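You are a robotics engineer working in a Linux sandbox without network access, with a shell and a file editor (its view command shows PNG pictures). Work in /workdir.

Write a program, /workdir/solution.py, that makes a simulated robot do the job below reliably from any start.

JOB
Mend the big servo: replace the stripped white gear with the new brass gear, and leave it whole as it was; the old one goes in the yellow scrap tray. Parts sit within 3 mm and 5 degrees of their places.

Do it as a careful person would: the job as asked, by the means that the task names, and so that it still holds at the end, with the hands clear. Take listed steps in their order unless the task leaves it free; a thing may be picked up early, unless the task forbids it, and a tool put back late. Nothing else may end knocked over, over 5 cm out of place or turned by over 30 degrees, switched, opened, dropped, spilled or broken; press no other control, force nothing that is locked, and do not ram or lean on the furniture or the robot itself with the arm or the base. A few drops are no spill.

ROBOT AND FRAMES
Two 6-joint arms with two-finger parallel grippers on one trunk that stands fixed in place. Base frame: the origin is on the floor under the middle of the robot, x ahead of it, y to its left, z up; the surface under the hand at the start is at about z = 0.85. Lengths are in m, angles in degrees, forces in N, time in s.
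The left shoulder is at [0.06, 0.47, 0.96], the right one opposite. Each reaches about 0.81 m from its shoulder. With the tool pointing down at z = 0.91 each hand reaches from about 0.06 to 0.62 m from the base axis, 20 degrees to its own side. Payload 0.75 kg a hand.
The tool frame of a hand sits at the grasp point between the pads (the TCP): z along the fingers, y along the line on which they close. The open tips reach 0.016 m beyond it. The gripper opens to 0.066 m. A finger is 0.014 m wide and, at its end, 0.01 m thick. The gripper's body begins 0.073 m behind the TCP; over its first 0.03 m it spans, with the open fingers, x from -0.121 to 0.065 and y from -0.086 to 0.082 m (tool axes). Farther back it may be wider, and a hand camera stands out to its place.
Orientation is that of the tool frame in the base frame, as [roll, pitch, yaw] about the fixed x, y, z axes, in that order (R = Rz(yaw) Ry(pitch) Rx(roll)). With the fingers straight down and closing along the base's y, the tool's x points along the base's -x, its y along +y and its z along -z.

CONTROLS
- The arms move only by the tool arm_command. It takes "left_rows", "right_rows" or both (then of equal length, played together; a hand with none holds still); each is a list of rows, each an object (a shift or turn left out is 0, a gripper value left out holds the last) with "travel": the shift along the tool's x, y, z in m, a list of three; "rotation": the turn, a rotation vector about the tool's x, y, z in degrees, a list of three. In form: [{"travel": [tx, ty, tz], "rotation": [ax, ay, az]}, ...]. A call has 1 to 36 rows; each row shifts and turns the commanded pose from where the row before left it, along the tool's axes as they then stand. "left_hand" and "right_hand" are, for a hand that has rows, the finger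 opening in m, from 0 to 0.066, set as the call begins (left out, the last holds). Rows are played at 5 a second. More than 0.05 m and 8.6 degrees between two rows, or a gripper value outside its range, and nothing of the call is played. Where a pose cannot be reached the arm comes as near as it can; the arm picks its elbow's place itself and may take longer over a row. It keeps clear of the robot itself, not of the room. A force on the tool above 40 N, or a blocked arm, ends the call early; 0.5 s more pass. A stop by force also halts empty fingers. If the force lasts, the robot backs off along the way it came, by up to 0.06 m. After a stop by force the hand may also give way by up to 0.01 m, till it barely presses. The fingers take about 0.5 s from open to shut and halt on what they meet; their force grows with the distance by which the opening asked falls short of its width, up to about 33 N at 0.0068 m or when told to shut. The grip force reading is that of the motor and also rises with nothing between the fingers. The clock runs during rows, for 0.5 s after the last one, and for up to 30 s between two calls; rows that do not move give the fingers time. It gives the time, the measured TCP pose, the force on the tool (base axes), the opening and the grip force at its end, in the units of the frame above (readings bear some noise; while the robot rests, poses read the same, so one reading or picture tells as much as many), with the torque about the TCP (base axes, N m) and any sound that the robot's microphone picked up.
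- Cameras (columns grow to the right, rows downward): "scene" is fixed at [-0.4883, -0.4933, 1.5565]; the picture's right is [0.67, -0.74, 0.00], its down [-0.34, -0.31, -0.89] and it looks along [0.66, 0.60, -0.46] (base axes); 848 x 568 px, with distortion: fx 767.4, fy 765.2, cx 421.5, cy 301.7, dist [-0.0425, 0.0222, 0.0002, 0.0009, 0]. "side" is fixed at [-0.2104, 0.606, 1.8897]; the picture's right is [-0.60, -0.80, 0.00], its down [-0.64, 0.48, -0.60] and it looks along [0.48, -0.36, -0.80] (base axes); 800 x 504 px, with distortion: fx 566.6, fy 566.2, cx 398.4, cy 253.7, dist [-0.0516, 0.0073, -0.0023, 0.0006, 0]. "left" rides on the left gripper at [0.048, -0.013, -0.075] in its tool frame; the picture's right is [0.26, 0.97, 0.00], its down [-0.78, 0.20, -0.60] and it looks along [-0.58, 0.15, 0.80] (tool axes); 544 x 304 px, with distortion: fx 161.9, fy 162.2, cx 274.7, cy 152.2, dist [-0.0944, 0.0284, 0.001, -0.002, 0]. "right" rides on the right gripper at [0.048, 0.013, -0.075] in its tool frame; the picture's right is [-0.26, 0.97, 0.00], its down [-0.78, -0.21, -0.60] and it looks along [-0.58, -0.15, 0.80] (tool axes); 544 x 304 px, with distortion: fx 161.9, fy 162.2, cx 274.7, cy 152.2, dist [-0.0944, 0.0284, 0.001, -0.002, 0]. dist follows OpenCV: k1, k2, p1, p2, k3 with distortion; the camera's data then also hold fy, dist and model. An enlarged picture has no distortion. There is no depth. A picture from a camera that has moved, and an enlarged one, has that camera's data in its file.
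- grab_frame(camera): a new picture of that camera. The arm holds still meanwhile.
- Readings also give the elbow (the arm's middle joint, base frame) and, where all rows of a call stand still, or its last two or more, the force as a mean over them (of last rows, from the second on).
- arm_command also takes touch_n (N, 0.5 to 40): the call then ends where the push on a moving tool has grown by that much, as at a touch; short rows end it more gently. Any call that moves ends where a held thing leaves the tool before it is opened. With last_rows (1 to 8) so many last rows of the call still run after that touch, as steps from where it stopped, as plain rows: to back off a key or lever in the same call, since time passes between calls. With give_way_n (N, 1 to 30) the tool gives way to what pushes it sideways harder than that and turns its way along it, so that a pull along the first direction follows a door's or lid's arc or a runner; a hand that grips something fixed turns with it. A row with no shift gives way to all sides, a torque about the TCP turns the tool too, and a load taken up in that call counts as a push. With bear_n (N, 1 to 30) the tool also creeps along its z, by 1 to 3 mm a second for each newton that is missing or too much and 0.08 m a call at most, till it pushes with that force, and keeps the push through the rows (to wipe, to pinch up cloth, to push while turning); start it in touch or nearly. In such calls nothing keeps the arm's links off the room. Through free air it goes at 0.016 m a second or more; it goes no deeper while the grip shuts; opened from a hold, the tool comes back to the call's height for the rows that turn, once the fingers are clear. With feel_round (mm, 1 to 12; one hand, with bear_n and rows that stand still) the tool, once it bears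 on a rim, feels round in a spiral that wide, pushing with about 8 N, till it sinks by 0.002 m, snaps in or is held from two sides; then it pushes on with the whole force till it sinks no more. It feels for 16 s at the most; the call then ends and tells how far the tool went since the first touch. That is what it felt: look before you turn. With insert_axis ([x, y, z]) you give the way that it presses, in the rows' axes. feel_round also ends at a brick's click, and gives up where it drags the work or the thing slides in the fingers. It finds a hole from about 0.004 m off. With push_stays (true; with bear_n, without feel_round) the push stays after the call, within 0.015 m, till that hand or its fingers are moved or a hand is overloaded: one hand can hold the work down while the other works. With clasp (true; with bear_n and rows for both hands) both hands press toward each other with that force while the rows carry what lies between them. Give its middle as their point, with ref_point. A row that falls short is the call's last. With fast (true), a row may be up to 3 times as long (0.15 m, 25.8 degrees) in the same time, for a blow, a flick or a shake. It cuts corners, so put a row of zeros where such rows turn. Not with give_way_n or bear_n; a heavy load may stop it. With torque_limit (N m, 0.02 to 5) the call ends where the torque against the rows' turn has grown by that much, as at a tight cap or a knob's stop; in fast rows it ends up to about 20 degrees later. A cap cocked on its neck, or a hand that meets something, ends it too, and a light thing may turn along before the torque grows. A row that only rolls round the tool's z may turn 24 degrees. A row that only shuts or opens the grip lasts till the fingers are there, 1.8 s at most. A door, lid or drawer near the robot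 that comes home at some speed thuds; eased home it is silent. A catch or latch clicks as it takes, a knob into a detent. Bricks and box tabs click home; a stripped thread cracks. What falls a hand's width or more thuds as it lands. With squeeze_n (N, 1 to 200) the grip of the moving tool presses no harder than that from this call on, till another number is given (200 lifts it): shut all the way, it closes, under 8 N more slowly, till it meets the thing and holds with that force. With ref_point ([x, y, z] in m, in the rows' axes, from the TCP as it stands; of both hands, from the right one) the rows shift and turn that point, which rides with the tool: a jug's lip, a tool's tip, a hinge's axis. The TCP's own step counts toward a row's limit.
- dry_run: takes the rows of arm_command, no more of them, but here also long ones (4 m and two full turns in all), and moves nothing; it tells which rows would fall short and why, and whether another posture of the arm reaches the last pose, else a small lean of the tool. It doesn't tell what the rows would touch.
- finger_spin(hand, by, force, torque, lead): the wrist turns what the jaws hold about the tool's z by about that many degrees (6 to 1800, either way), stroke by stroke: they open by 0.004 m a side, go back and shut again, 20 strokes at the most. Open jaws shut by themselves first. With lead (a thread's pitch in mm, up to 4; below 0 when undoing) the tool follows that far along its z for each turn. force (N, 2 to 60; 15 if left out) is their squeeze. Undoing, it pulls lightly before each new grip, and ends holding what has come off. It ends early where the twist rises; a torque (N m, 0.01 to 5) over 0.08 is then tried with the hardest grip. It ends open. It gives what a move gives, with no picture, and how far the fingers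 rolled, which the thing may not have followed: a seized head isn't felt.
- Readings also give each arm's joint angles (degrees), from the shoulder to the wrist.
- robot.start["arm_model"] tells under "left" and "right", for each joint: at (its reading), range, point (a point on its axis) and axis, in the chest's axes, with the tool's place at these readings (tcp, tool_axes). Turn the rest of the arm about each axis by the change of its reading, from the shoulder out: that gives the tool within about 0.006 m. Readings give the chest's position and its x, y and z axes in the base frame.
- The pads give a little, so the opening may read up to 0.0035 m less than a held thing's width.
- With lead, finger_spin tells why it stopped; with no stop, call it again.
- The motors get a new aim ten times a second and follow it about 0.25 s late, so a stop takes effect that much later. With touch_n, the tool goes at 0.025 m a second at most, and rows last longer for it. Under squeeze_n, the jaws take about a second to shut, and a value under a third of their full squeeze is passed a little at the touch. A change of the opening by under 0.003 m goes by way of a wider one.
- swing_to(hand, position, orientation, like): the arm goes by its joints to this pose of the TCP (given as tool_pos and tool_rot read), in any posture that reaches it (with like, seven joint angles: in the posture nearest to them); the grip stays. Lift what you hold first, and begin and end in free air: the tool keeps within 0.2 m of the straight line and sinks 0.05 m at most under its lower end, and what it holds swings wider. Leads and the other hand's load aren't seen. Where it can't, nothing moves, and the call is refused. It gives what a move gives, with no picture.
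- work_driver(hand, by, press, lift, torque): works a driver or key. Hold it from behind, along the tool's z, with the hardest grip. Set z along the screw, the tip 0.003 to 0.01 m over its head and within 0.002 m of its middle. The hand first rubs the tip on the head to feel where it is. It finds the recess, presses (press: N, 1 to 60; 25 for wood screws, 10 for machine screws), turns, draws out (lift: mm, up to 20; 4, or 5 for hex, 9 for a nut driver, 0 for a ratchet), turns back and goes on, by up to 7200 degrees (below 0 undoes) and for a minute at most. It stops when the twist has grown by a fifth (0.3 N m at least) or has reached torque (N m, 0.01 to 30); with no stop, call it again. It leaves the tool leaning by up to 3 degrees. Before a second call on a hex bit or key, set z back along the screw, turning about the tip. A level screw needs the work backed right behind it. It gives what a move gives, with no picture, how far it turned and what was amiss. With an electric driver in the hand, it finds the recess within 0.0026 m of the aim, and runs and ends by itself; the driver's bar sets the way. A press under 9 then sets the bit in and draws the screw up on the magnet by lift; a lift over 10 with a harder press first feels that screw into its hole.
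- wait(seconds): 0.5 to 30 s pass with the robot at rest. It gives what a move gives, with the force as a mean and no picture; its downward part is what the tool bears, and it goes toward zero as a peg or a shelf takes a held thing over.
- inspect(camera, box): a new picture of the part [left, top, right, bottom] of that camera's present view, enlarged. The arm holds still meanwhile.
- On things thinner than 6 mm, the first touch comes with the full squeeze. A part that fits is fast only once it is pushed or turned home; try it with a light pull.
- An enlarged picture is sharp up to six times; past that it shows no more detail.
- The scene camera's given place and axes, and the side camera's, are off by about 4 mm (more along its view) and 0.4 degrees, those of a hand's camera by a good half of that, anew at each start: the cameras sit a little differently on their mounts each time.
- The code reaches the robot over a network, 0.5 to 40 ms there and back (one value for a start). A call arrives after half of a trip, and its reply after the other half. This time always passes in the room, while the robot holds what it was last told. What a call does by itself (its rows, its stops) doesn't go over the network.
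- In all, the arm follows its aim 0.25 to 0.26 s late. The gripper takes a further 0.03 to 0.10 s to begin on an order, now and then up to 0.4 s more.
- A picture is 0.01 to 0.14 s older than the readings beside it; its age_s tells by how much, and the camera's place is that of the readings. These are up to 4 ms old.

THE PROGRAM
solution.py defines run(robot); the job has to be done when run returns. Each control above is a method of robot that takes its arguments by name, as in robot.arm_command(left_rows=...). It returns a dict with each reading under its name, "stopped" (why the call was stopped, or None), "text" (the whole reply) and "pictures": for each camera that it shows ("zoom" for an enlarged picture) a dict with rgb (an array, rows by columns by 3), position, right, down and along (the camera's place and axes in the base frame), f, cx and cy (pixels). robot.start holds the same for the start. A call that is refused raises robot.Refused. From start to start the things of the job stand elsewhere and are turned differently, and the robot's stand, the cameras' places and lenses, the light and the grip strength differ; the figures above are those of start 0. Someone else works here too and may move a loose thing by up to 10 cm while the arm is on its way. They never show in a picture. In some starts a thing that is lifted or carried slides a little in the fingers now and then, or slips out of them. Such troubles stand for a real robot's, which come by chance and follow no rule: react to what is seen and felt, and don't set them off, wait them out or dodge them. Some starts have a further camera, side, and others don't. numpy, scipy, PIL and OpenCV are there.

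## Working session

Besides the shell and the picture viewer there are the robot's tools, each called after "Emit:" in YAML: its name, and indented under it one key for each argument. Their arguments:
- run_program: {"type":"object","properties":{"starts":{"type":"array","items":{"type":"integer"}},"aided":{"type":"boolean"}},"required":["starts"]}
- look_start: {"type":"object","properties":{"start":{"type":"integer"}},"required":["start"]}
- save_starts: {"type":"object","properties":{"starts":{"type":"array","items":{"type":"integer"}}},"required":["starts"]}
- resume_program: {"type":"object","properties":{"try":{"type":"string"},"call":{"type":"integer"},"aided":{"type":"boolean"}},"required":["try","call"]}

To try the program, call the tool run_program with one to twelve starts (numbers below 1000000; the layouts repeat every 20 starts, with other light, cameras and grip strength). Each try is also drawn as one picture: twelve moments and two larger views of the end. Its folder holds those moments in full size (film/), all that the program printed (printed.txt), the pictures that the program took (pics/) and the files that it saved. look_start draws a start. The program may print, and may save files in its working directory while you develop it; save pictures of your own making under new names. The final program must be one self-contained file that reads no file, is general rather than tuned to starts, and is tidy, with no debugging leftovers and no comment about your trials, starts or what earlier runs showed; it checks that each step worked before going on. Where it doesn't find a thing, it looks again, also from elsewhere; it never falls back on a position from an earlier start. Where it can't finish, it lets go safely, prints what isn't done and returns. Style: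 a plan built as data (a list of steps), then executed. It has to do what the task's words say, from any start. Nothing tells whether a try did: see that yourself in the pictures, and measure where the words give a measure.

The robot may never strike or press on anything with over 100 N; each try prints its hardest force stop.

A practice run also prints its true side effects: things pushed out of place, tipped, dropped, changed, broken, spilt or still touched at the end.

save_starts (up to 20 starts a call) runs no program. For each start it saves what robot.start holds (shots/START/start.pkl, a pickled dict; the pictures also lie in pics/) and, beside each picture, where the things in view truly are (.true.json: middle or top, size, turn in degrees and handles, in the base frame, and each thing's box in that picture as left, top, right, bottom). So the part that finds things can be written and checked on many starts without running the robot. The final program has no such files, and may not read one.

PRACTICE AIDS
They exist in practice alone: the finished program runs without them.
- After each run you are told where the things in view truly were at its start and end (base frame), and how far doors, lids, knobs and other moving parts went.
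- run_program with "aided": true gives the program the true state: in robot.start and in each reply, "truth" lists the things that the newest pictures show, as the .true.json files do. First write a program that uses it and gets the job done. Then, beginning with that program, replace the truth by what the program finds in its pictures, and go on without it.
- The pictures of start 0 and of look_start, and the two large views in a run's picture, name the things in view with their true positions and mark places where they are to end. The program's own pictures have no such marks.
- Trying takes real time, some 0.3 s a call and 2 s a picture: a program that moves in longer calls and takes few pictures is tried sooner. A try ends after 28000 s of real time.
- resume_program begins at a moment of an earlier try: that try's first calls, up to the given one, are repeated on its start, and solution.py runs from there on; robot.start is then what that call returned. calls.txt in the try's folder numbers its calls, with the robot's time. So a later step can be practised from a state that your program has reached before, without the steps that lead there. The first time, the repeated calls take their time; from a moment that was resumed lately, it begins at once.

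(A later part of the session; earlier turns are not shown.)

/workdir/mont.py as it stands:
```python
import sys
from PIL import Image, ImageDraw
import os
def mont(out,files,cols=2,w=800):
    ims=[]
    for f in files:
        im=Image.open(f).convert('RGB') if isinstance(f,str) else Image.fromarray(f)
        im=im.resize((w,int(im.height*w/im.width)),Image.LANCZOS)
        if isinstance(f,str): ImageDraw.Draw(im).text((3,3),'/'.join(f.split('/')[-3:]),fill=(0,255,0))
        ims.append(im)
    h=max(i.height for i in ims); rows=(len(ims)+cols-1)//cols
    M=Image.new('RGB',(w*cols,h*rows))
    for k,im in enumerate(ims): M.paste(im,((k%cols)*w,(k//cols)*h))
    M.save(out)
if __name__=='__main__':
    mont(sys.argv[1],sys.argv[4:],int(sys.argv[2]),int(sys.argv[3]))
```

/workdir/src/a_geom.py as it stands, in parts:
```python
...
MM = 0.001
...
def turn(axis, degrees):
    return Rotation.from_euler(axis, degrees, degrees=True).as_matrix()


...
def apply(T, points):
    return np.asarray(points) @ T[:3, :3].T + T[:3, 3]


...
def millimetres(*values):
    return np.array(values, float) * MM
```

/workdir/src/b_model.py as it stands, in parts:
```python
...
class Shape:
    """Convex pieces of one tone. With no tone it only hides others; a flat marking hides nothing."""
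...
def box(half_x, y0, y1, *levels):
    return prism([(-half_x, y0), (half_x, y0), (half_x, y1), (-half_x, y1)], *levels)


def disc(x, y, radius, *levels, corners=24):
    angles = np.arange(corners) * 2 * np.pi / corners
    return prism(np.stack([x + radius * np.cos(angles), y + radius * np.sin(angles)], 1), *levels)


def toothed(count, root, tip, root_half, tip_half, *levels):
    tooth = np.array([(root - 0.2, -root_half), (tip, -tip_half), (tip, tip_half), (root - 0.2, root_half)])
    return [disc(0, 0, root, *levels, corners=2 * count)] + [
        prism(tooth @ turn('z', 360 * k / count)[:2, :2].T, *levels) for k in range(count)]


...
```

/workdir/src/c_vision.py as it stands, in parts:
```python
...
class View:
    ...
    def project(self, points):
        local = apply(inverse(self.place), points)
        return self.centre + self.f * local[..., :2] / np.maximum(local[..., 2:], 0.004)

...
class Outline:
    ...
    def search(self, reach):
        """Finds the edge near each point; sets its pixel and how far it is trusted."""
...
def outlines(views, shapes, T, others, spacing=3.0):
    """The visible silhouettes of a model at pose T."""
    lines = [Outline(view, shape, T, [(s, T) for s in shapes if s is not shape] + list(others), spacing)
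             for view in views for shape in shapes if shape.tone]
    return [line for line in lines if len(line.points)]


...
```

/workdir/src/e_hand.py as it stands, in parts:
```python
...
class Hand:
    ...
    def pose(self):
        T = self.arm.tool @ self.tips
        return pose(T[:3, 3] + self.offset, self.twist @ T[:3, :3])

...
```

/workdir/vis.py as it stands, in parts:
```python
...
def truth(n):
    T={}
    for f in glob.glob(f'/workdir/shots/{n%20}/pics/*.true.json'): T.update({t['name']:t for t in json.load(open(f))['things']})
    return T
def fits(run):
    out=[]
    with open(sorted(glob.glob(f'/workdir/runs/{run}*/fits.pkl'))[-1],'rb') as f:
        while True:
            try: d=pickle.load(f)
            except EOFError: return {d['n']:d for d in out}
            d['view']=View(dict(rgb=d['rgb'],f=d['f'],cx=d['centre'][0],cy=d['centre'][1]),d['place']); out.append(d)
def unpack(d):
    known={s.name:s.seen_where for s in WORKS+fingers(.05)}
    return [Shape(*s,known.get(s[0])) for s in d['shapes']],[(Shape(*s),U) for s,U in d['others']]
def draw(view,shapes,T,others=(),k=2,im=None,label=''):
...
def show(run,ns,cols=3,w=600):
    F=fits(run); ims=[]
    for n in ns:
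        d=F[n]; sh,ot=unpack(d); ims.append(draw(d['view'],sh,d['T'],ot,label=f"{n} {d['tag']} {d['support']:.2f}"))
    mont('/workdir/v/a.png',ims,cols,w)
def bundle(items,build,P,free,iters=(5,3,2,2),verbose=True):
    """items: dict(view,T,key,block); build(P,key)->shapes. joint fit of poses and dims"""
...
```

```bash
cd /workdir && grep -n -A200 "picked brass" runs/018_start1/printed.txt | cut -c1-150 | head -90
```

```text
78:picked brass gear 0.0255 [ 1.30  0.45  4.46] [ -84.34 -138.63   15.63]
79-    #46 brass gear 0.88 n290 e0.50 d [-1.14  0.24 -0.66] [-0.30  1.60  0.26]
80-  in hand [ 2.23 -0.45  4.83] [ -84.46 -137.34   14.07]
81-    #47 servo 0.72 n202 e0.40 d [-5.65 -0.30 -0.30] [-0.66 -0.67 -0.19]
82-    #48 servo 0.71 n203 e0.39 d [ 0.23 -0.53  0.06] [-0.09  0.01 -0.06]
83-    #49 brass gear 0.82 n293 e0.49 d [ 0.00  0.10  0.07] [-0.04 -0.20  0.15]
84-@ above [  6.20   4.61  51.82] [ 0.12  0.20  0.59] [12.5, -15.2, 2.3] []
85-    #50 servo 0.71 n183 e0.52 d [ 0.29  0.99  0.40] [ 0.33  0.25  0.34]
86-    #51 brass gear 0.83 n295 e0.52 d [-0.05  0.03  0.02] [-0.06  0.14 -0.00]
87-@ beside [-0.78  2.92 23.71] [-0.57  0.02 -0.43] [2.4, -1.2, 6.5] []
88-    #52 servo 0.68 n172 e0.50 d [ 0.00 -0.83 -0.07] [ 0.67 -0.13 -0.01]
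89-    #53 brass gear 0.81 n287 e0.56 d [-0.37  1.35  0.46] [ 3.06 -0.20  5.45]
90-@ TRIAL 0 0 [  0.69   2.79  21.98] [ 2.09 -1.48  5.40] [1.6, -0.7, 3.5] []
91-    #54 servo 0.68 n165 e0.48 d [ 0.19 -1.31  0.58] [-0.05  0.10 -0.23]
92-    #55 brass gear 0.82 n289 e0.52 d [-0.04  0.03  0.03] [ 0.03  0.14  0.12]
93-@   down [-0.66  1.98 22.71] [-0.29 -0.17  0.43] [-10.1, 12.5, -0.6] []
94-    #56 servo 0.68 n164 e0.47 d [ 0.01 -0.10  0.05] [ 0.01  0.01 -0.03]
95-    #57 brass gear 0.80 n281 e0.51 d [-0.01  0.02 -0.02] [ 0.00  0.03  0.30]
96-@   down [-0.60  1.96 22.65] [ 0.13 -0.10  0.34] [-11.8, 18.7, 1.2] []
97-    #58 servo 0.70 n166 e0.49 d [ 0.23 -0.12  0.05] [ 0.02  0.01  0.01]
98-    #59 brass gear 0.80 n287 e0.49 d [-0.06  0.18  0.03] [ 0.16 -0.04  0.66]
99-@   down [-0.38  1.96 22.62] [ 0.36 -0.32  0.33] [-13.2, 20.3, 3.2] []
100-    #60 servo 0.70 n166 e0.48 d [-0.07 -0.02 -0.00] [-0.00  0.06 -0.02]
101-    #61 brass gear 0.79 n281 e0.48 d [-0.05 -0.02 -0.05] [ 0.03  0.11  0.12]
102-@   up [-0.38  1.99 22.57] [ 0.44 -0.29  0.47] [-13.2, 20.3, 3.2] []
103-    #62 servo 0.69 n166 e0.48 d [ 0.16 -0.17 -0.02] [-0.05 -0.23  0.10]
104-    #63 brass gear 0.78 n292 e0.49 d [-1.05  2.46  1.03] [ 0.69  0.90  1.20]
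105-@ TRIAL 0.8 0 [  0.96   2.69  22.63] [ 1.14  0.64  1.27] [-11.5, 25.1, 13.8] []
106-    #64 servo 0.66 n159 e0.40 d [ 0.29  0.63  0.07] [ 0.01  0.16 -0.01]
107-    #65 brass gear 0.74 n290 e0.51 d [-1.67  5.21  2.98] [ 2.14  0.24  0.40]
108-@   down [  1.73   2.73  22.68] [ 1.50 -0.83  1.14] [-2.5, 10.3, 14.5] []
109-    #66 servo 0.74 n169 e0.41 d [ 0.13 -0.47  0.46] [-0.14  0.15 -0.00]
110-    #67 brass gear 0.71 n296 e0.59 d [-0.82  2.91  1.51] [ 1.63  0.38 -0.21]
111-@   down [  2.06   2.09  21.95] [ 1.57 -0.55  0.44] [-3.8, 11.4, 15.9] []
112-    #68 servo 0.80 n166 e0.32 d [ 0.31  1.16  0.15] [-0.42  0.19 -0.02]
113-    #69 brass gear 0.68 n270 e0.58 d [-0.04  0.11  0.08] [ 0.06 -0.05 -0.01]
114-@   down [ 7.80 -1.43 15.63] [ 0.51 -0.73  0.53] [3.5, 4.3, 8.3] []
115-    #70 servo 0.81 n166 e0.38 d [-0.10  0.13 -0.15] [-0.03  0.09 -0.01]
116-    #71 brass gear 0.66 n263 e0.60 d [-0.01  0.05 -0.01] [ 0.42  0.29 -0.03]
117-@   down [ 8.17 -1.82 13.75] [-0.20 -0.89  0.89] [15.0, -7.3, 4.0] []
118-    #72 servo 0.77 n156 e0.36 d [ 0.10 -0.16  0.29] [ 0.05  0.01  0.08]
119-    #73 brass gear 0.67 n268 e0.63 d [-0.10  0.27  0.16] [ 0.34  0.07  0.16]
120-@   down [  5.05   0.03  13.86] [-0.36 -0.58  0.76] [16.8, -7.9, 2.9] []
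121-    #74 servo 0.77 n154 e0.39 d [-0.03  0.11 -0.03] [ 0.06  0.09 -0.07]
122-    #75 brass gear 0.66 n261 e0.59 d [-0.01 -0.02  0.01] [-0.04  0.06 -0.08]
123-@   down [  4.73   0.10  13.86] [-0.62 -0.65  0.29] [19.6, -8.5, 9.6] []
124-    #76 servo 0.77 n154 e0.43 d [-0.23  0.39  0.05] [-0.11 -0.22  0.03]
125-    #77 brass gear 0.66 n265 e0.60 d [ 0.09 -0.10 -0.08] [ 0.03 -0.13  0.10]
126-@   down [ 4.71 -0.30 13.78] [-0.75 -0.53  0.56] [10.2, 2.8, 5.7] []
127-    #78 servo 0.78 n173 e0.34 d [-1.04 -0.60  0.11] [ 0.24  0.10 -0.10]
128-    #79 brass gear 0.71 n278 e0.56 d [ 0.05  0.10 -0.09] [-0.36 -0.95  0.15]
129-@   up [  2.35   1.28  22.56] [-0.92 -0.45  0.41] [10.2, -3.8, -5.5] []
130-    #80 servo 0.79 n179 e0.37 d [ 1.33 -0.74 -0.21] [ 0.23 -0.09  0.05]
131-    #81 brass gear 0.75 n289 e0.56 d [-0.43  0.35 -0.08] [-0.19  0.64  1.86]
132-@ TRIAL -0.8 0 [-4.04  1.49 21.73] [ 0.09  1.16  1.95] [-13.2, 20.5, 3.2] []
133-    #82 servo 0.79 n179 e0.37 d [ 0.20 -0.20  0.17] [-0.01 -0.27 -0.05]
134-    #83 brass gear 0.77 n320 e0.55 d [-0.69  1.06  0.01] [ 0.48  0.80 -8.03]
135-@   down [-3.59  1.83 21.90] [ 0.55  0.99 -7.93] [-19.7, 26.4, 6.0] []
136-    #84 servo 0.65 n164 e0.36 d [-0.24  1.40 -0.71] [ 0.08 -0.43  0.12]
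137-    #85 brass gear 0.13 n42 e0.57 d [ 0.36  1.14 -3.15] [-0.52 -0.93 -4.25]
138-@   down [ 0.90 -5.68 18.38] [-1.77 -0.47 -4.81] [9.2, -8.3, 3.6] []
139-    #86 servo 0.67 n161 e0.38 d [-0.06  0.24 -0.30] [-0.13  0.59  0.14]
140-    #87 brass gear 0.14 n45 e0.64 d [-3.05 -2.12 -0.84] [-3.46  1.22 -7.04]
141-@   down [-4.03 -6.03 17.45] [-3.27  1.63 -7.45] [10.3, -12.2, 2.0] []
142-    #88 servo 0.71 n158 e0.39 d [-0.34  0.85 -0.83] [-0.08 -0.04  0.01]
143-    #89 brass gear 0.13 n41 e0.50 d [ 0.63  1.02  0.35] [-0.66  0.04 -2.95]
144-@   down [-4.41 -5.81 17.94] [-1.40  1.00 -2.52] [2.9, -10.1, 0.9] []
145-    #90 servo 0.64 n149 e0.39 d [ 0.08  0.22 -0.37] [ 0.01 -0.09  0.16]
146-    #91 brass gear 0.13 n43 e0.59 d [-0.09 -0.04 -0.33] [-0.11  0.09  1.22]
147-@   down [-5.05 -5.91 17.76] [-0.77  0.63  1.03] [5.3, -14.8, 1.0] []
148-    #92 servo 0.64 n148 e0.37 d [ 0.00  0.06  0.00] [-0.03  0.09 -0.02]
149-    #93 brass gear 0.13 n41 e0.59 d [-1.09  2.20 -2.60] [-0.19  3.12  1.34]
150-@   down [-5.04 -3.47 15.08] [ 0.42  3.32  2.20] [6.1, -25.4, 0.8] []
151-    #94 servo 0.61 n141 e0.38 d [ 0.35  0.05 -0.64] [ 0.05  0.03  0.03]
152-    #95 brass gear 0.18 n68 e0.60 d [-1.73  2.00 -1.82] [ 4.86  0.96  3.19]
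153-@   down [-4.57 -0.95 12.86] [ 4.43 -0.73  3.33] [5.3, -20.9, 2.2] []
154-    #96 servo 0.62 n138 e0.42 d [ 0.40  0.31  0.66] [-0.32  0.10 -0.14]
155-    #97 brass gear 0.15 n59 e0.41 d [-0.29  0.64 -2.92] [ 2.82  2.18  1.43]
156-@   down [-3.03 -1.49  8.58] [ 4.13 -0.48  0.41] [4.0, -22.5, 4.7] []
157-    #98 servo 0.54 n131 e0.34 d [-0.23 -0.43  0.55] [ 0.07  0.04 -0.06]
158-    #99 brass gear 0.15 n58 e0.52 d [ 0.80 -0.87 -2.51] [-0.88 -0.08  3.26]
159-@   up [-2.95 -2.46  5.13] [-0.60  0.56  3.11] [7.3, -37.8, -23.2] []
160-    #100 servo 0.60 n134 e0.37 d [-0.58  0.01  0.30] [ 0.29  0.99  0.13]
161-    #101 brass gear 0.12 n46 e0.51 d [ 0.36  0.29 -1.05] [ 2.93 -0.02 -2.43]
162-@ TRIAL 0 0.8 [-1.92  0.75  6.27] [ 3.69 -1.51 -2.55] [3.1, -5.6, -5.0] []
163-    #102 servo 0.54 n121 e0.40 d [ 1.14 -0.09  0.40] [ 0.12  0.01 -0.02]
164-    #103 brass gear 0.18 n72 e0.57 d [-3.64 -1.33  1.19] [-2.58  1.60 -4.40]
165-@   down [-6.80  0.16  6.26] [-1.47  2.28 -5.34] [11.0, -37.5, -9.0] []
166-    #104 servo 0.59 n120 e0.40 d [-0.85  0.44 -1.09] [-0.02 -0.05  0.09]
167-    #105 brass gear 0.16 n67 e0.68 d [ 1.57  2.33 -0.69] [-0.17  0.95 -3.61]
```

```bash
cd /workdir && grep -n " top " runs/018_start1/printed.txt | cut -c1-100; python -c "
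from vis import *
F=fits('018'); ns=[n for n in F if 'top' in F[n]['tag']]
show('018',ns[:3]+ns[5:],2,950)"
```

```text
37:    #18 white top 0.70 n207 e0.34 d [ 0.35 -0.32  0.13] [-0.10 -0.00  0.11]
39:    #20 white top 0.80 n224 e0.41 d [-0.03 -0.16  0.13] [-0.73 -0.01 -0.03]
41:    #22 white top 0.80 n231 e0.39 d [ 0.01 -0.11  0.19] [ 0.19  0.09  0.09]
43:    #24 white top 0.75 n321 e0.35 d [-0.07  0.60 -0.30] [ 0.24 -0.14  0.23]
45:    #26 white top 0.77 n252 e0.34 d [-0.18 -0.23 -0.49] [ 0.81  0.16 -0.12]
65:    #35 open top 0.76 n199 e0.40 d [ 0.30 -0.58  0.22] [ 0.05 -0.09 -0.01]
67:    #37 open top 0.80 n218 e0.38 d [-0.05 -0.03  0.07] [-0.84 -0.16 -0.04]
69:    #39 open top 0.79 n245 e0.34 d [ 0.07 -0.02  0.13] [-0.03 -0.08  0.02]
71:    #41 open top 0.75 n353 e0.39 d [-0.27  0.14  0.14] [ 0.19  0.21  0.15]
73:    #43 open top 0.78 n257 e0.38 d [-0.24 -0.20 -0.58] [ 0.88  0.13 -0.18]
```

View /workdir/v/a.png

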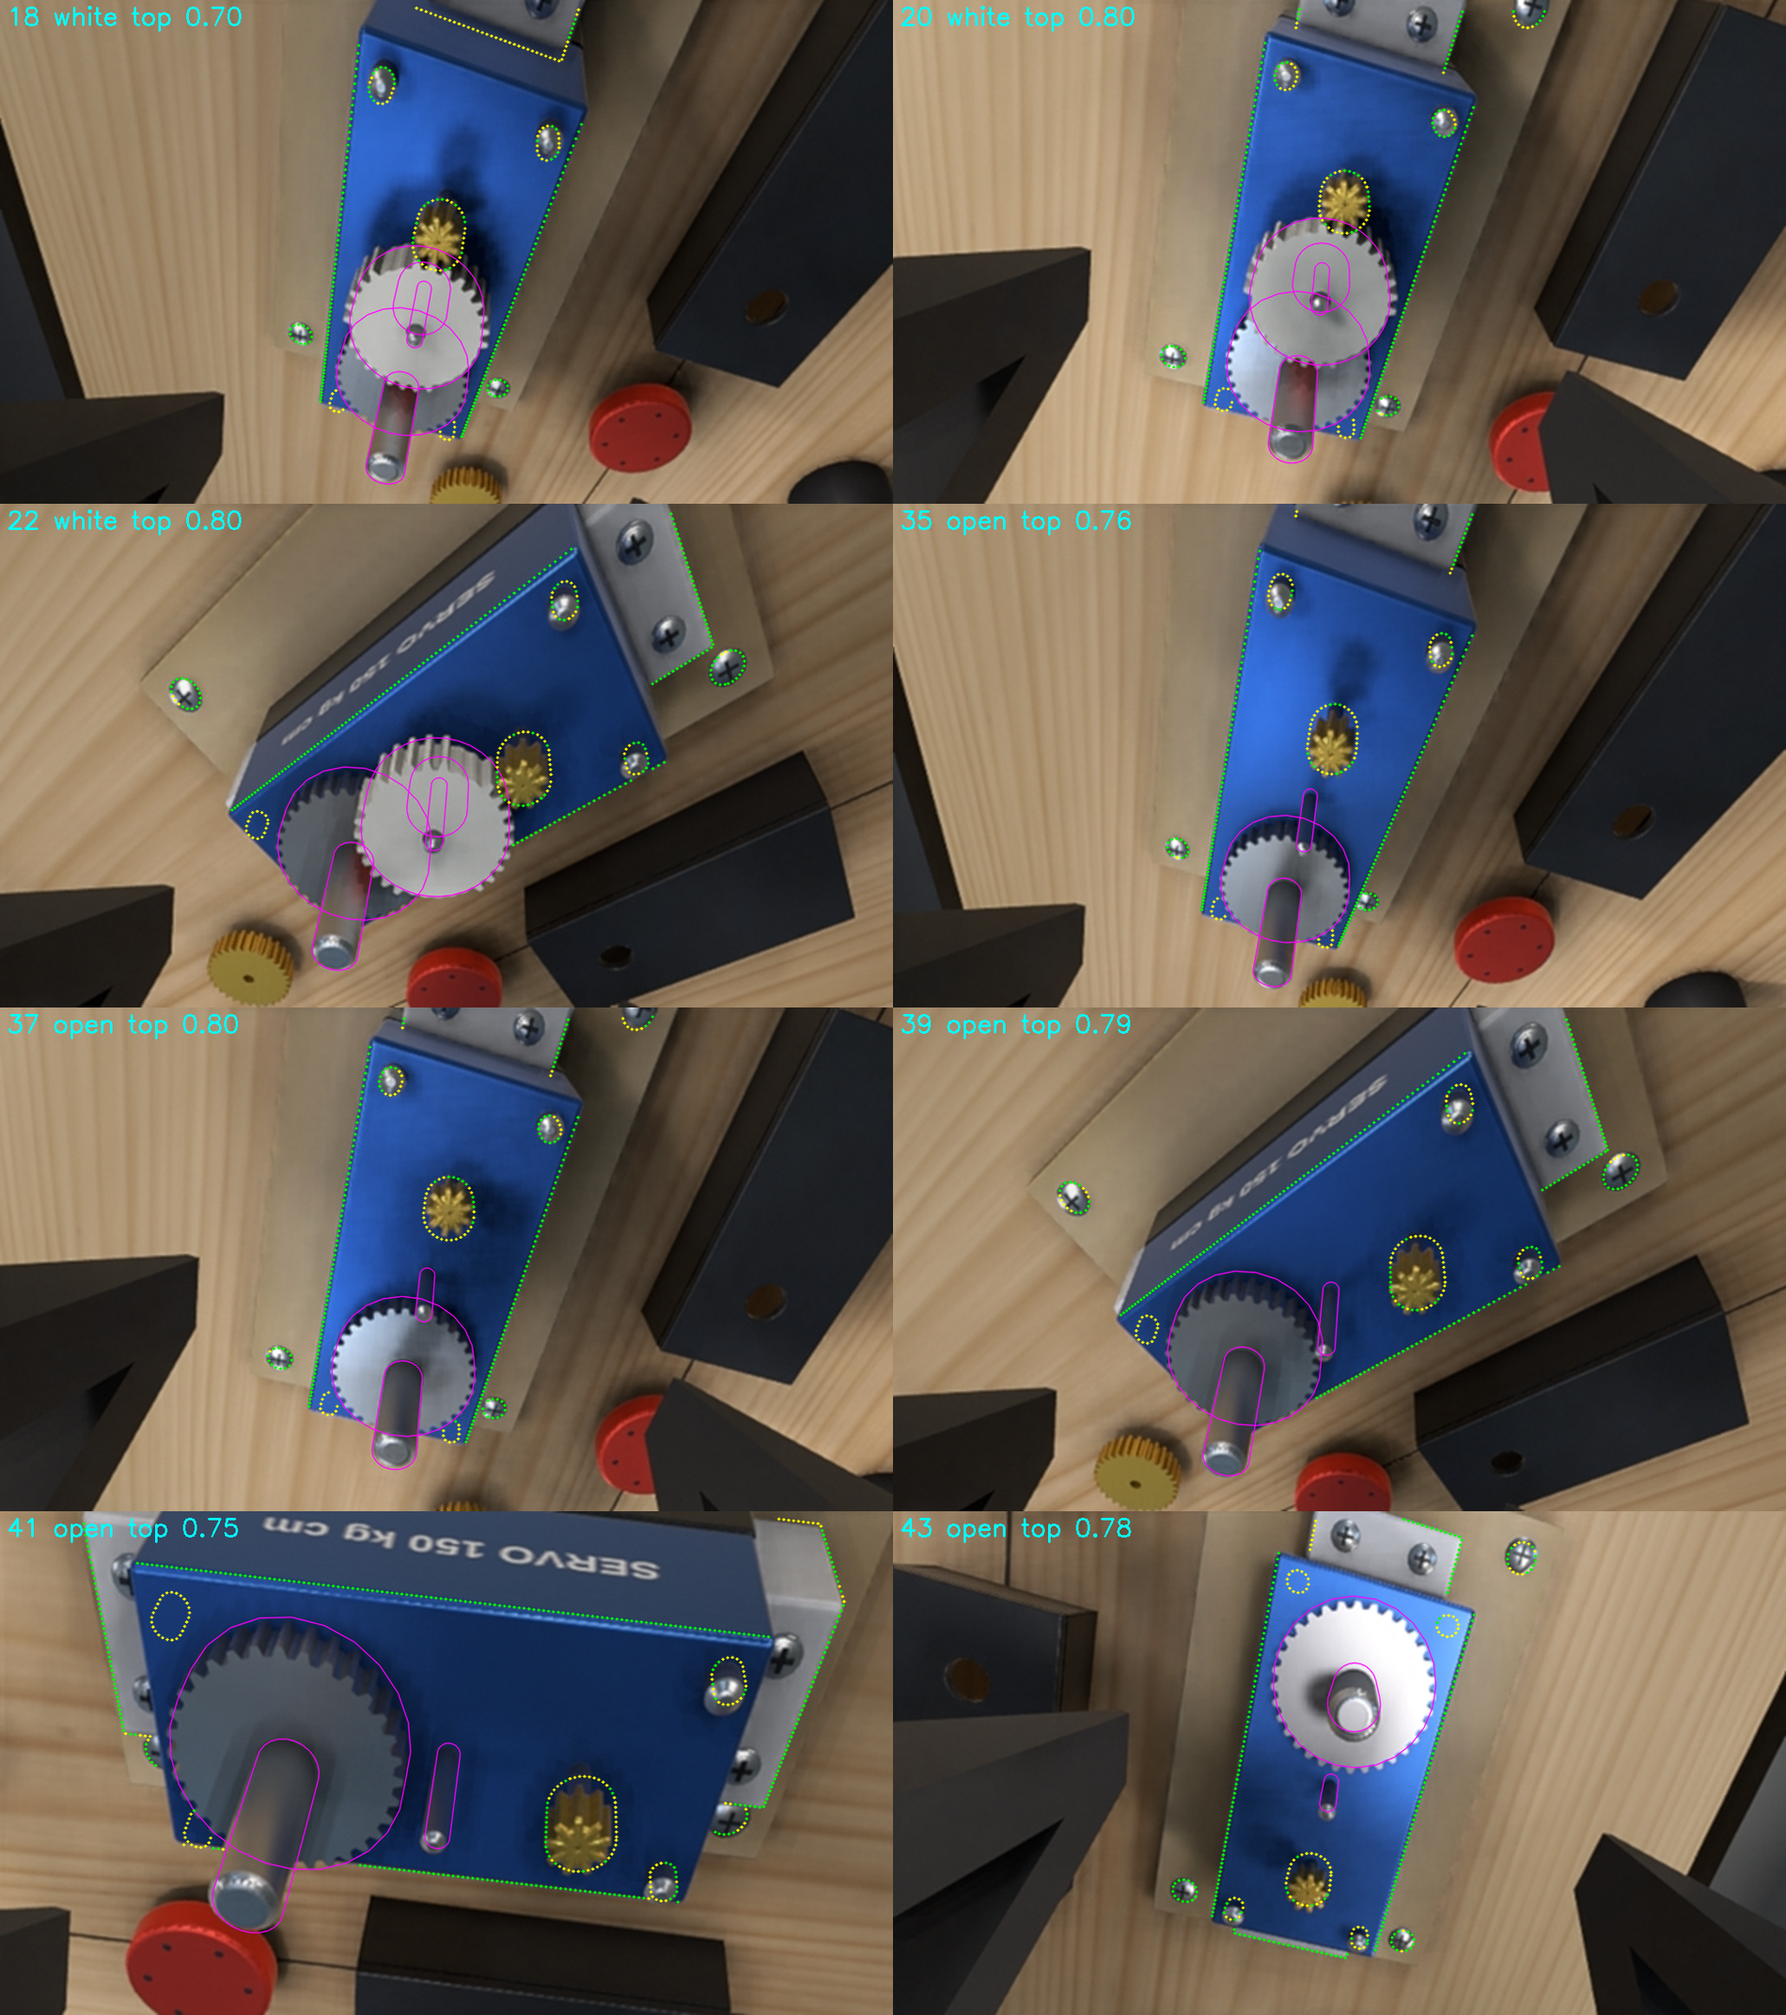

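```bash
cd /workdir && python -c "
from vis import *
T=truth(1)
for k in T: print(k,{a:b for a,b in T[k].items() if a in('size','centre','turn')})
F=fits('018')
ims=[]
for n in (22,24,41,39):
    d=F[n]; v=d['view']; c=v.project(apply(d['T'],millimetres(0,3,10)))
    M=np.array([[5,0,450-5*c[0]],[0,5,350-5*c[1]]]); ims.append(cv2.warpAffine(d['rgb'],M,(900,700),flags=cv2.INTER_CUBIC))
mont('v/a.png',ims,2,900)
"
```

```text
new brass gear {'centre': [0.341, -0.022, 0.858], 'size': [0.027, 0.026, 0.016]}
black gear cover {'centre': [0.305, 0.08, 0.912], 'size': [0.076, 0.038, 0.024]}
red servo horn {'centre': [0.305, 0.061, 0.934], 'size': [0.032, 0.032, 0.016]}
scrap tray {'size': [0.094, 0.074]}
yellow scrap tray {'centre': [0.295, -0.15, 0.862], 'size': [0.1, 0.08, 0.025]}
aa battery {'centre': [0.37, -0.34, 0.857], 'size': [0.05, 0.014, 0.015]}
big servo leaflet {'centre': [0.335, 0.462, 0.983], 'size': [0.42, 0.193, 0.265]}
camera tripod {'centre': [0.705, 0.062, 1.115], 'size': [0.341, 0.389, 0.531]}
wire cutters handle {'centre': [0.552, 0.084, 0.856]}
wire cutters {'centre': [0.553, 0.052, 0.855], 'size': [0.119, 0.039, 0.011]}
tripod pan head {'centre': [0.665, 0.094, 1.398]}
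```

View /workdir/v/a.png

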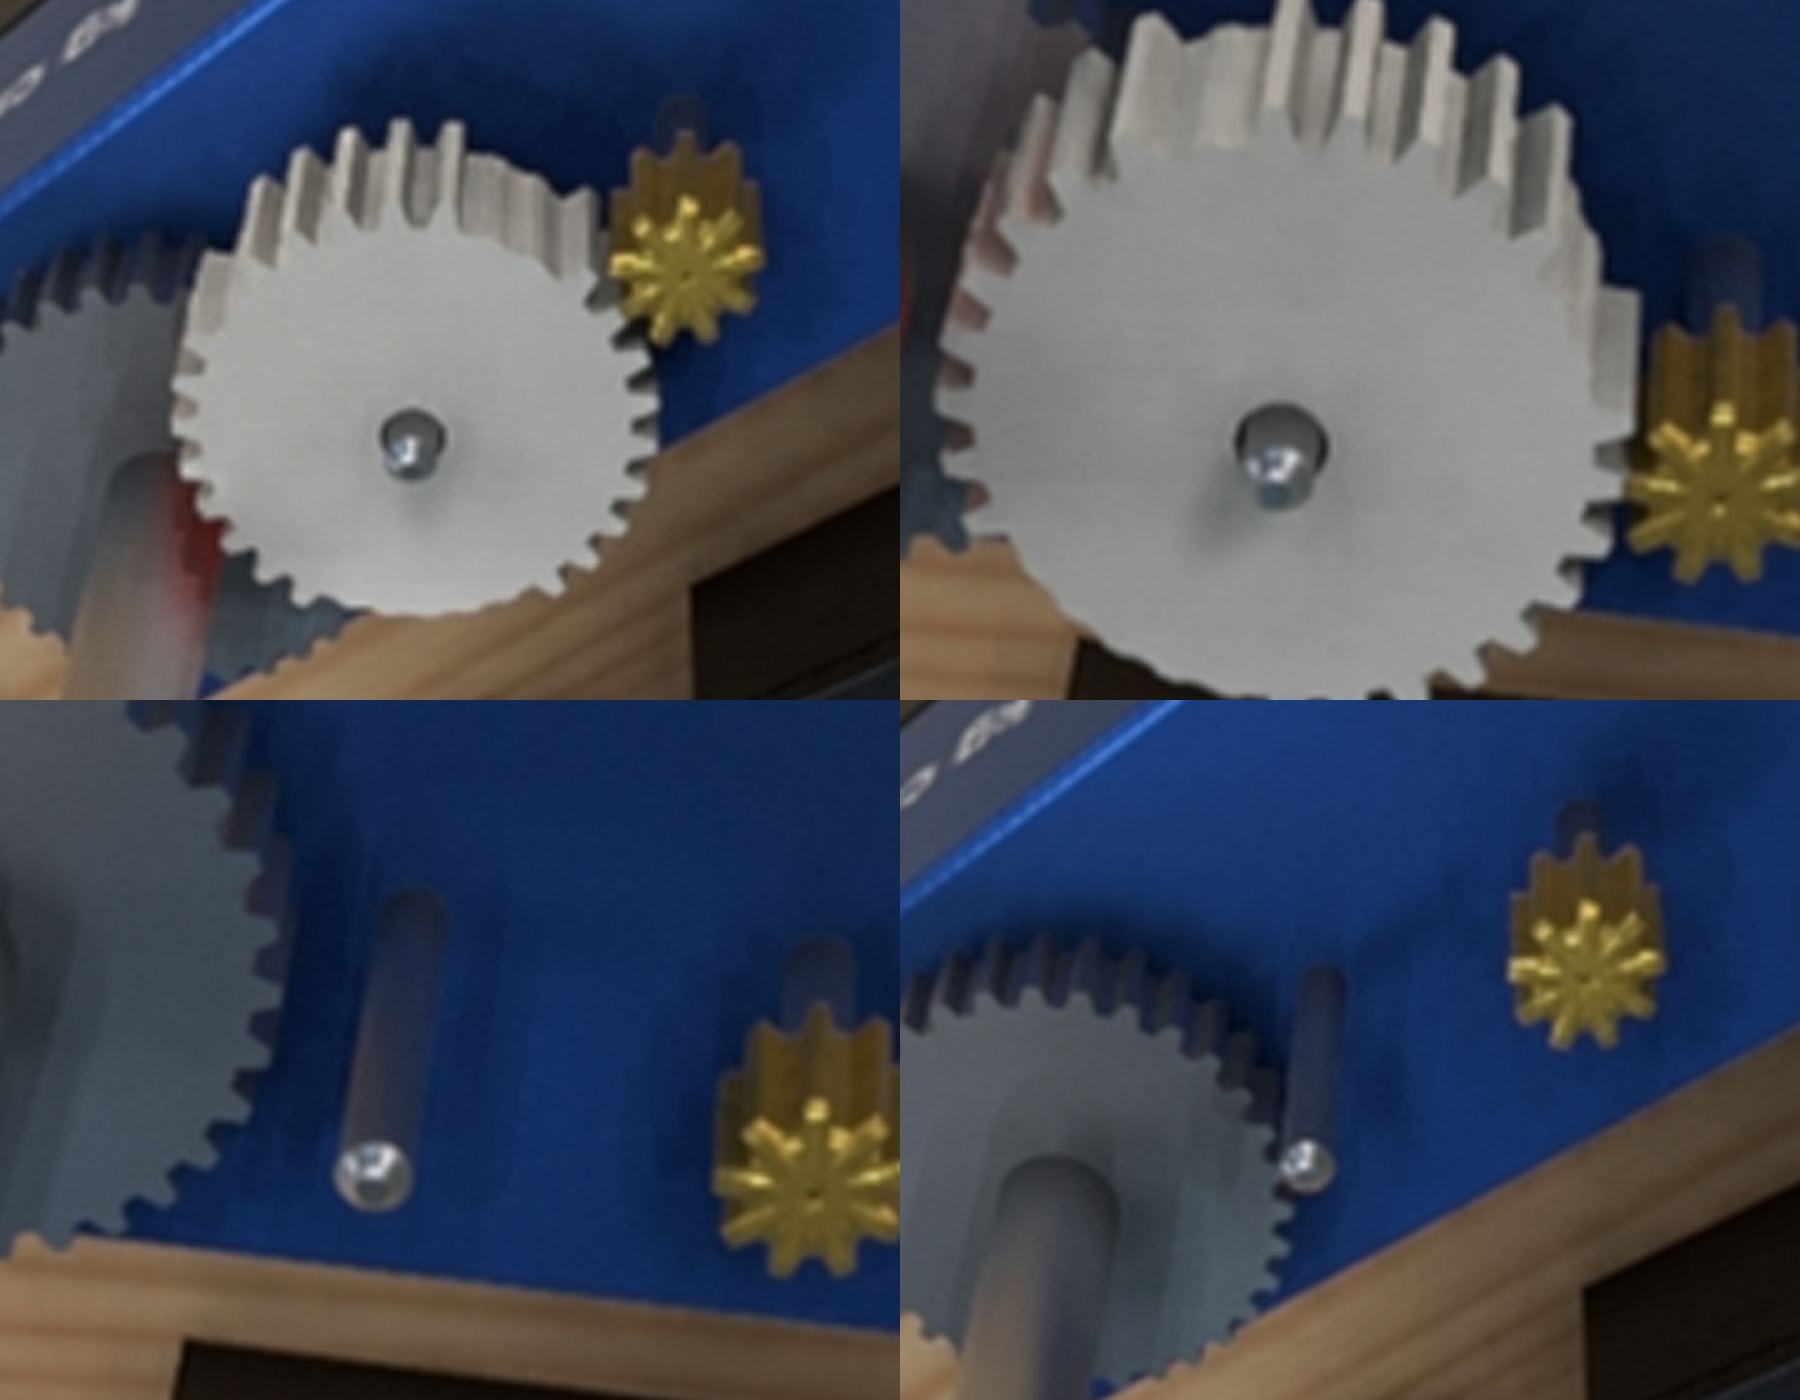

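```bash
cd /workdir && cat > cal1.py <<'E'
from vis import *
F=fits('018')
items=[]
for n in list(range(17,27))+list(range(34,44)):
    d=F[n]; items.append(dict(view=d['view'],T=d['T'],key='white' if n<30 else 'open',block=unpack(d)[1],n=n))
def build(P,key):
    s=([Shape('block',[box(P['bw'],38*e,P['by']*e,P['bz'],-44)],'pale',seen_where=lambda p:abs(p[:,1])>39*MM) for e in (1,-1)]
      +[Shape('screw',[disc(P['sx']*a,P['sy']*e,P['sr'],P['sz'])],'grey') for a in (1,-1) for e in (1,-1)]
      +[Shape('case',[box(19,-38,38,-.1,-44)])]
      +[Shape('top',[box(P['tw'],-P['tl'],P['tl'],0)],'blue')]
      +[Shape('dowel',[disc(P['dx']*a,P['dy'],P['dr'],0,P['dh'])],'notblue') for a in (1,-1)]
      +[Shape('pinion',[disc(0,P['my'],4.3,8,16)]),Shape('og',[disc(0,-19,14.7,.5,7.5)]),Shape('shaft',[disc(0,-19,4,7.5,34)])])
    if key=='white':
        R=pose([0,P['py']*MM,0],turn('z',P['ph']))
        s+=[Shape('wheel',[apply(R,p) for p in toothed(30,P['root'],P['tip'],P['rh'],P['th'],P['z0'],P['z1'])],'white')]
    return s
import vis
_tm=tone_map
def tm(rgb,t): return rgb[...,0]-rgb[...,2] if t=='notblue' else _tm(rgb,t)
vis.tone_map=tm
P=dict(bw=14.85,by=50,bz=-20.2,sx=32.3,sy=52.1,sr=3.4,sz=-43.8,tw=18.7,tl=37.7,dx=14.2,dy=33.2,dr=2,dh=4.5,my=18.5,py=1,ph=0,root=12.3,tip=14,rh=.9,th=.35,z0=8,z1=16)
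best=[]
for ph in range(0,12):
    sh=build({**P,'ph':ph},'white'); sc=0
    for it in items[:10]:
        for o in outlines([it['view']],sh,it['T'],it['block']):
            if o.shape.name=='wheel': o.search(2); sc+=((np.linalg.norm(o.found-o.pixels,axis=1)<1.2)*o.trust).sum()
    best.append(sc)
print(np.round(best)); P['ph']=int(np.argmax(best))
P=bundle(items,build,P,['bw','bz','sx','sy','sr','sz','tw','tl','dx','dy','dr','dh','py','ph','root','tip','rh','th','z0','z1'],iters=(4,3,3,2,2,2,2))
mont('v/a.png',[draw(it['view'],build(P,it['key']),it['T'],it['block'],label=f"{it['n']} {it['fit'].support:.2f}") for it in items if it['n'] in (18,22,24,26,35,41)],2,950)
E
time python cal1.py
```

```text
[ 330.00  360.00  412.00  452.00  511.00  541.00  566.00  552.00  501.00  432.00  369.00  329.00]
4 [ 0.88  0.42] {'bw': 14.83, 'bz': -20.07, 'sx': 32.22, 'sy': 52.2, 'sr': 3.44, 'sz': -43.62, 'tw': 18.62, 'tl': 37.63, 'dx': 14.02, 'dy': 33.13, 'dr': 2.05, 'dh': 4.4, 'py': 1.09, 'ph': 5.99, 'root': 12.51, 'tip': 13.95, 'rh': 0.89, 'th': 0.35, 'z0': 8.68, 'z1': 16.46}
3 [ 0.92  0.37] {'bw': 14.84, 'bz': -20.07, 'sx': 32.21, 'sy': 52.22, 'sr': 3.44, 'sz': -43.56, 'tw': 18.61, 'tl': 37.62, 'dx': 13.98, 'dy': 33.11, 'dr': 2.07, 'dh': 4.32, 'py': 1.12, 'ph': 5.96, 'root': 12.55, 'tip': 13.94, 'rh': 0.89, 'th': 0.38, 'z0': 8.86, 'z1': 16.61}
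3 [ 0.92  0.36] {'bw': 14.85, 'bz': -20.07, 'sx': 32.2, 'sy': 52.22, 'sr': 3.44, 'sz': -43.53, 'tw': 18.61, 'tl': 37.61, 'dx': 13.96, 'dy': 33.1, 'dr': 2.09, 'dh': 4.25, 'py': 1.13, 'ph': 5.93, 'root': 12.55, 'tip': 13.92, 'rh': 0.89, 'th': 0.42, 'z0': 8.91, 'z1': 16.67}
2 [ 0.92  0.36] {'bw': 14.87, 'bz': -20.1, 'sx': 32.21, 'sy': 52.22, 'sr': 3.43, 'sz': -43.5, 'tw': 18.61, 'tl': 37.61, 'dx': 13.97, 'dy': 33.1, 'dr': 2.1, 'dh': 4.11, 'py': 1.13, 'ph': 5.93, 'root': 12.54, 'tip': 13.92, 'rh': 0.9, 'th': 0.43, 'z0': 8.95, 'z1': 16.69}
2 [ 0.92  0.36] {'bw': 14.89, 'bz': -20.14, 'sx': 32.21, 'sy': 52.22, 'sr': 3.43, 'sz': -43.5, 'tw': 18.61, 'tl': 37.59, 'dx': 13.98, 'dy': 33.09, 'dr': 2.11, 'dh': 3.99, 'py': 1.13, 'ph': 5.93, 'root': 12.52, 'tip': 13.91, 'rh': 0.91, 'th': 0.43, 'z0': 8.96, 'z1': 16.7}
2 [ 0.92  0.35] {'bw': 14.92, 'bz': -20.2, 'sx': 32.22, 'sy': 52.21, 'sr': 3.43, 'sz': -43.51, 'tw': 18.61, 'tl': 37.58, 'dx': 13.98, 'dy': 33.08, 'dr': 2.12, 'dh': 3.91, 'py': 1.13, 'ph': 5.94, 'root': 12.51, 'tip': 13.9, 'rh': 0.93, 'th': 0.44, 'z0': 8.96, 'z1': 16.7}
2 [ 0.92  0.35] {'bw': 14.94, 'bz': -20.23, 'sx': 32.22, 'sy': 52.21, 'sr': 3.43, 'sz': -43.51, 'tw': 18.61, 'tl': 37.57, 'dx': 13.99, 'dy': 33.07, 'dr': 2.13, 'dh': 3.85, 'py': 1.13, 'ph': 5.94, 'root': 12.51, 'tip': 13.9, 'rh': 0.93, 'th': 0.44, 'z0': 8.97, 'z1': 16.7}
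real	0m22.721s
user	0m22.259s
sys	0m0.676s
```

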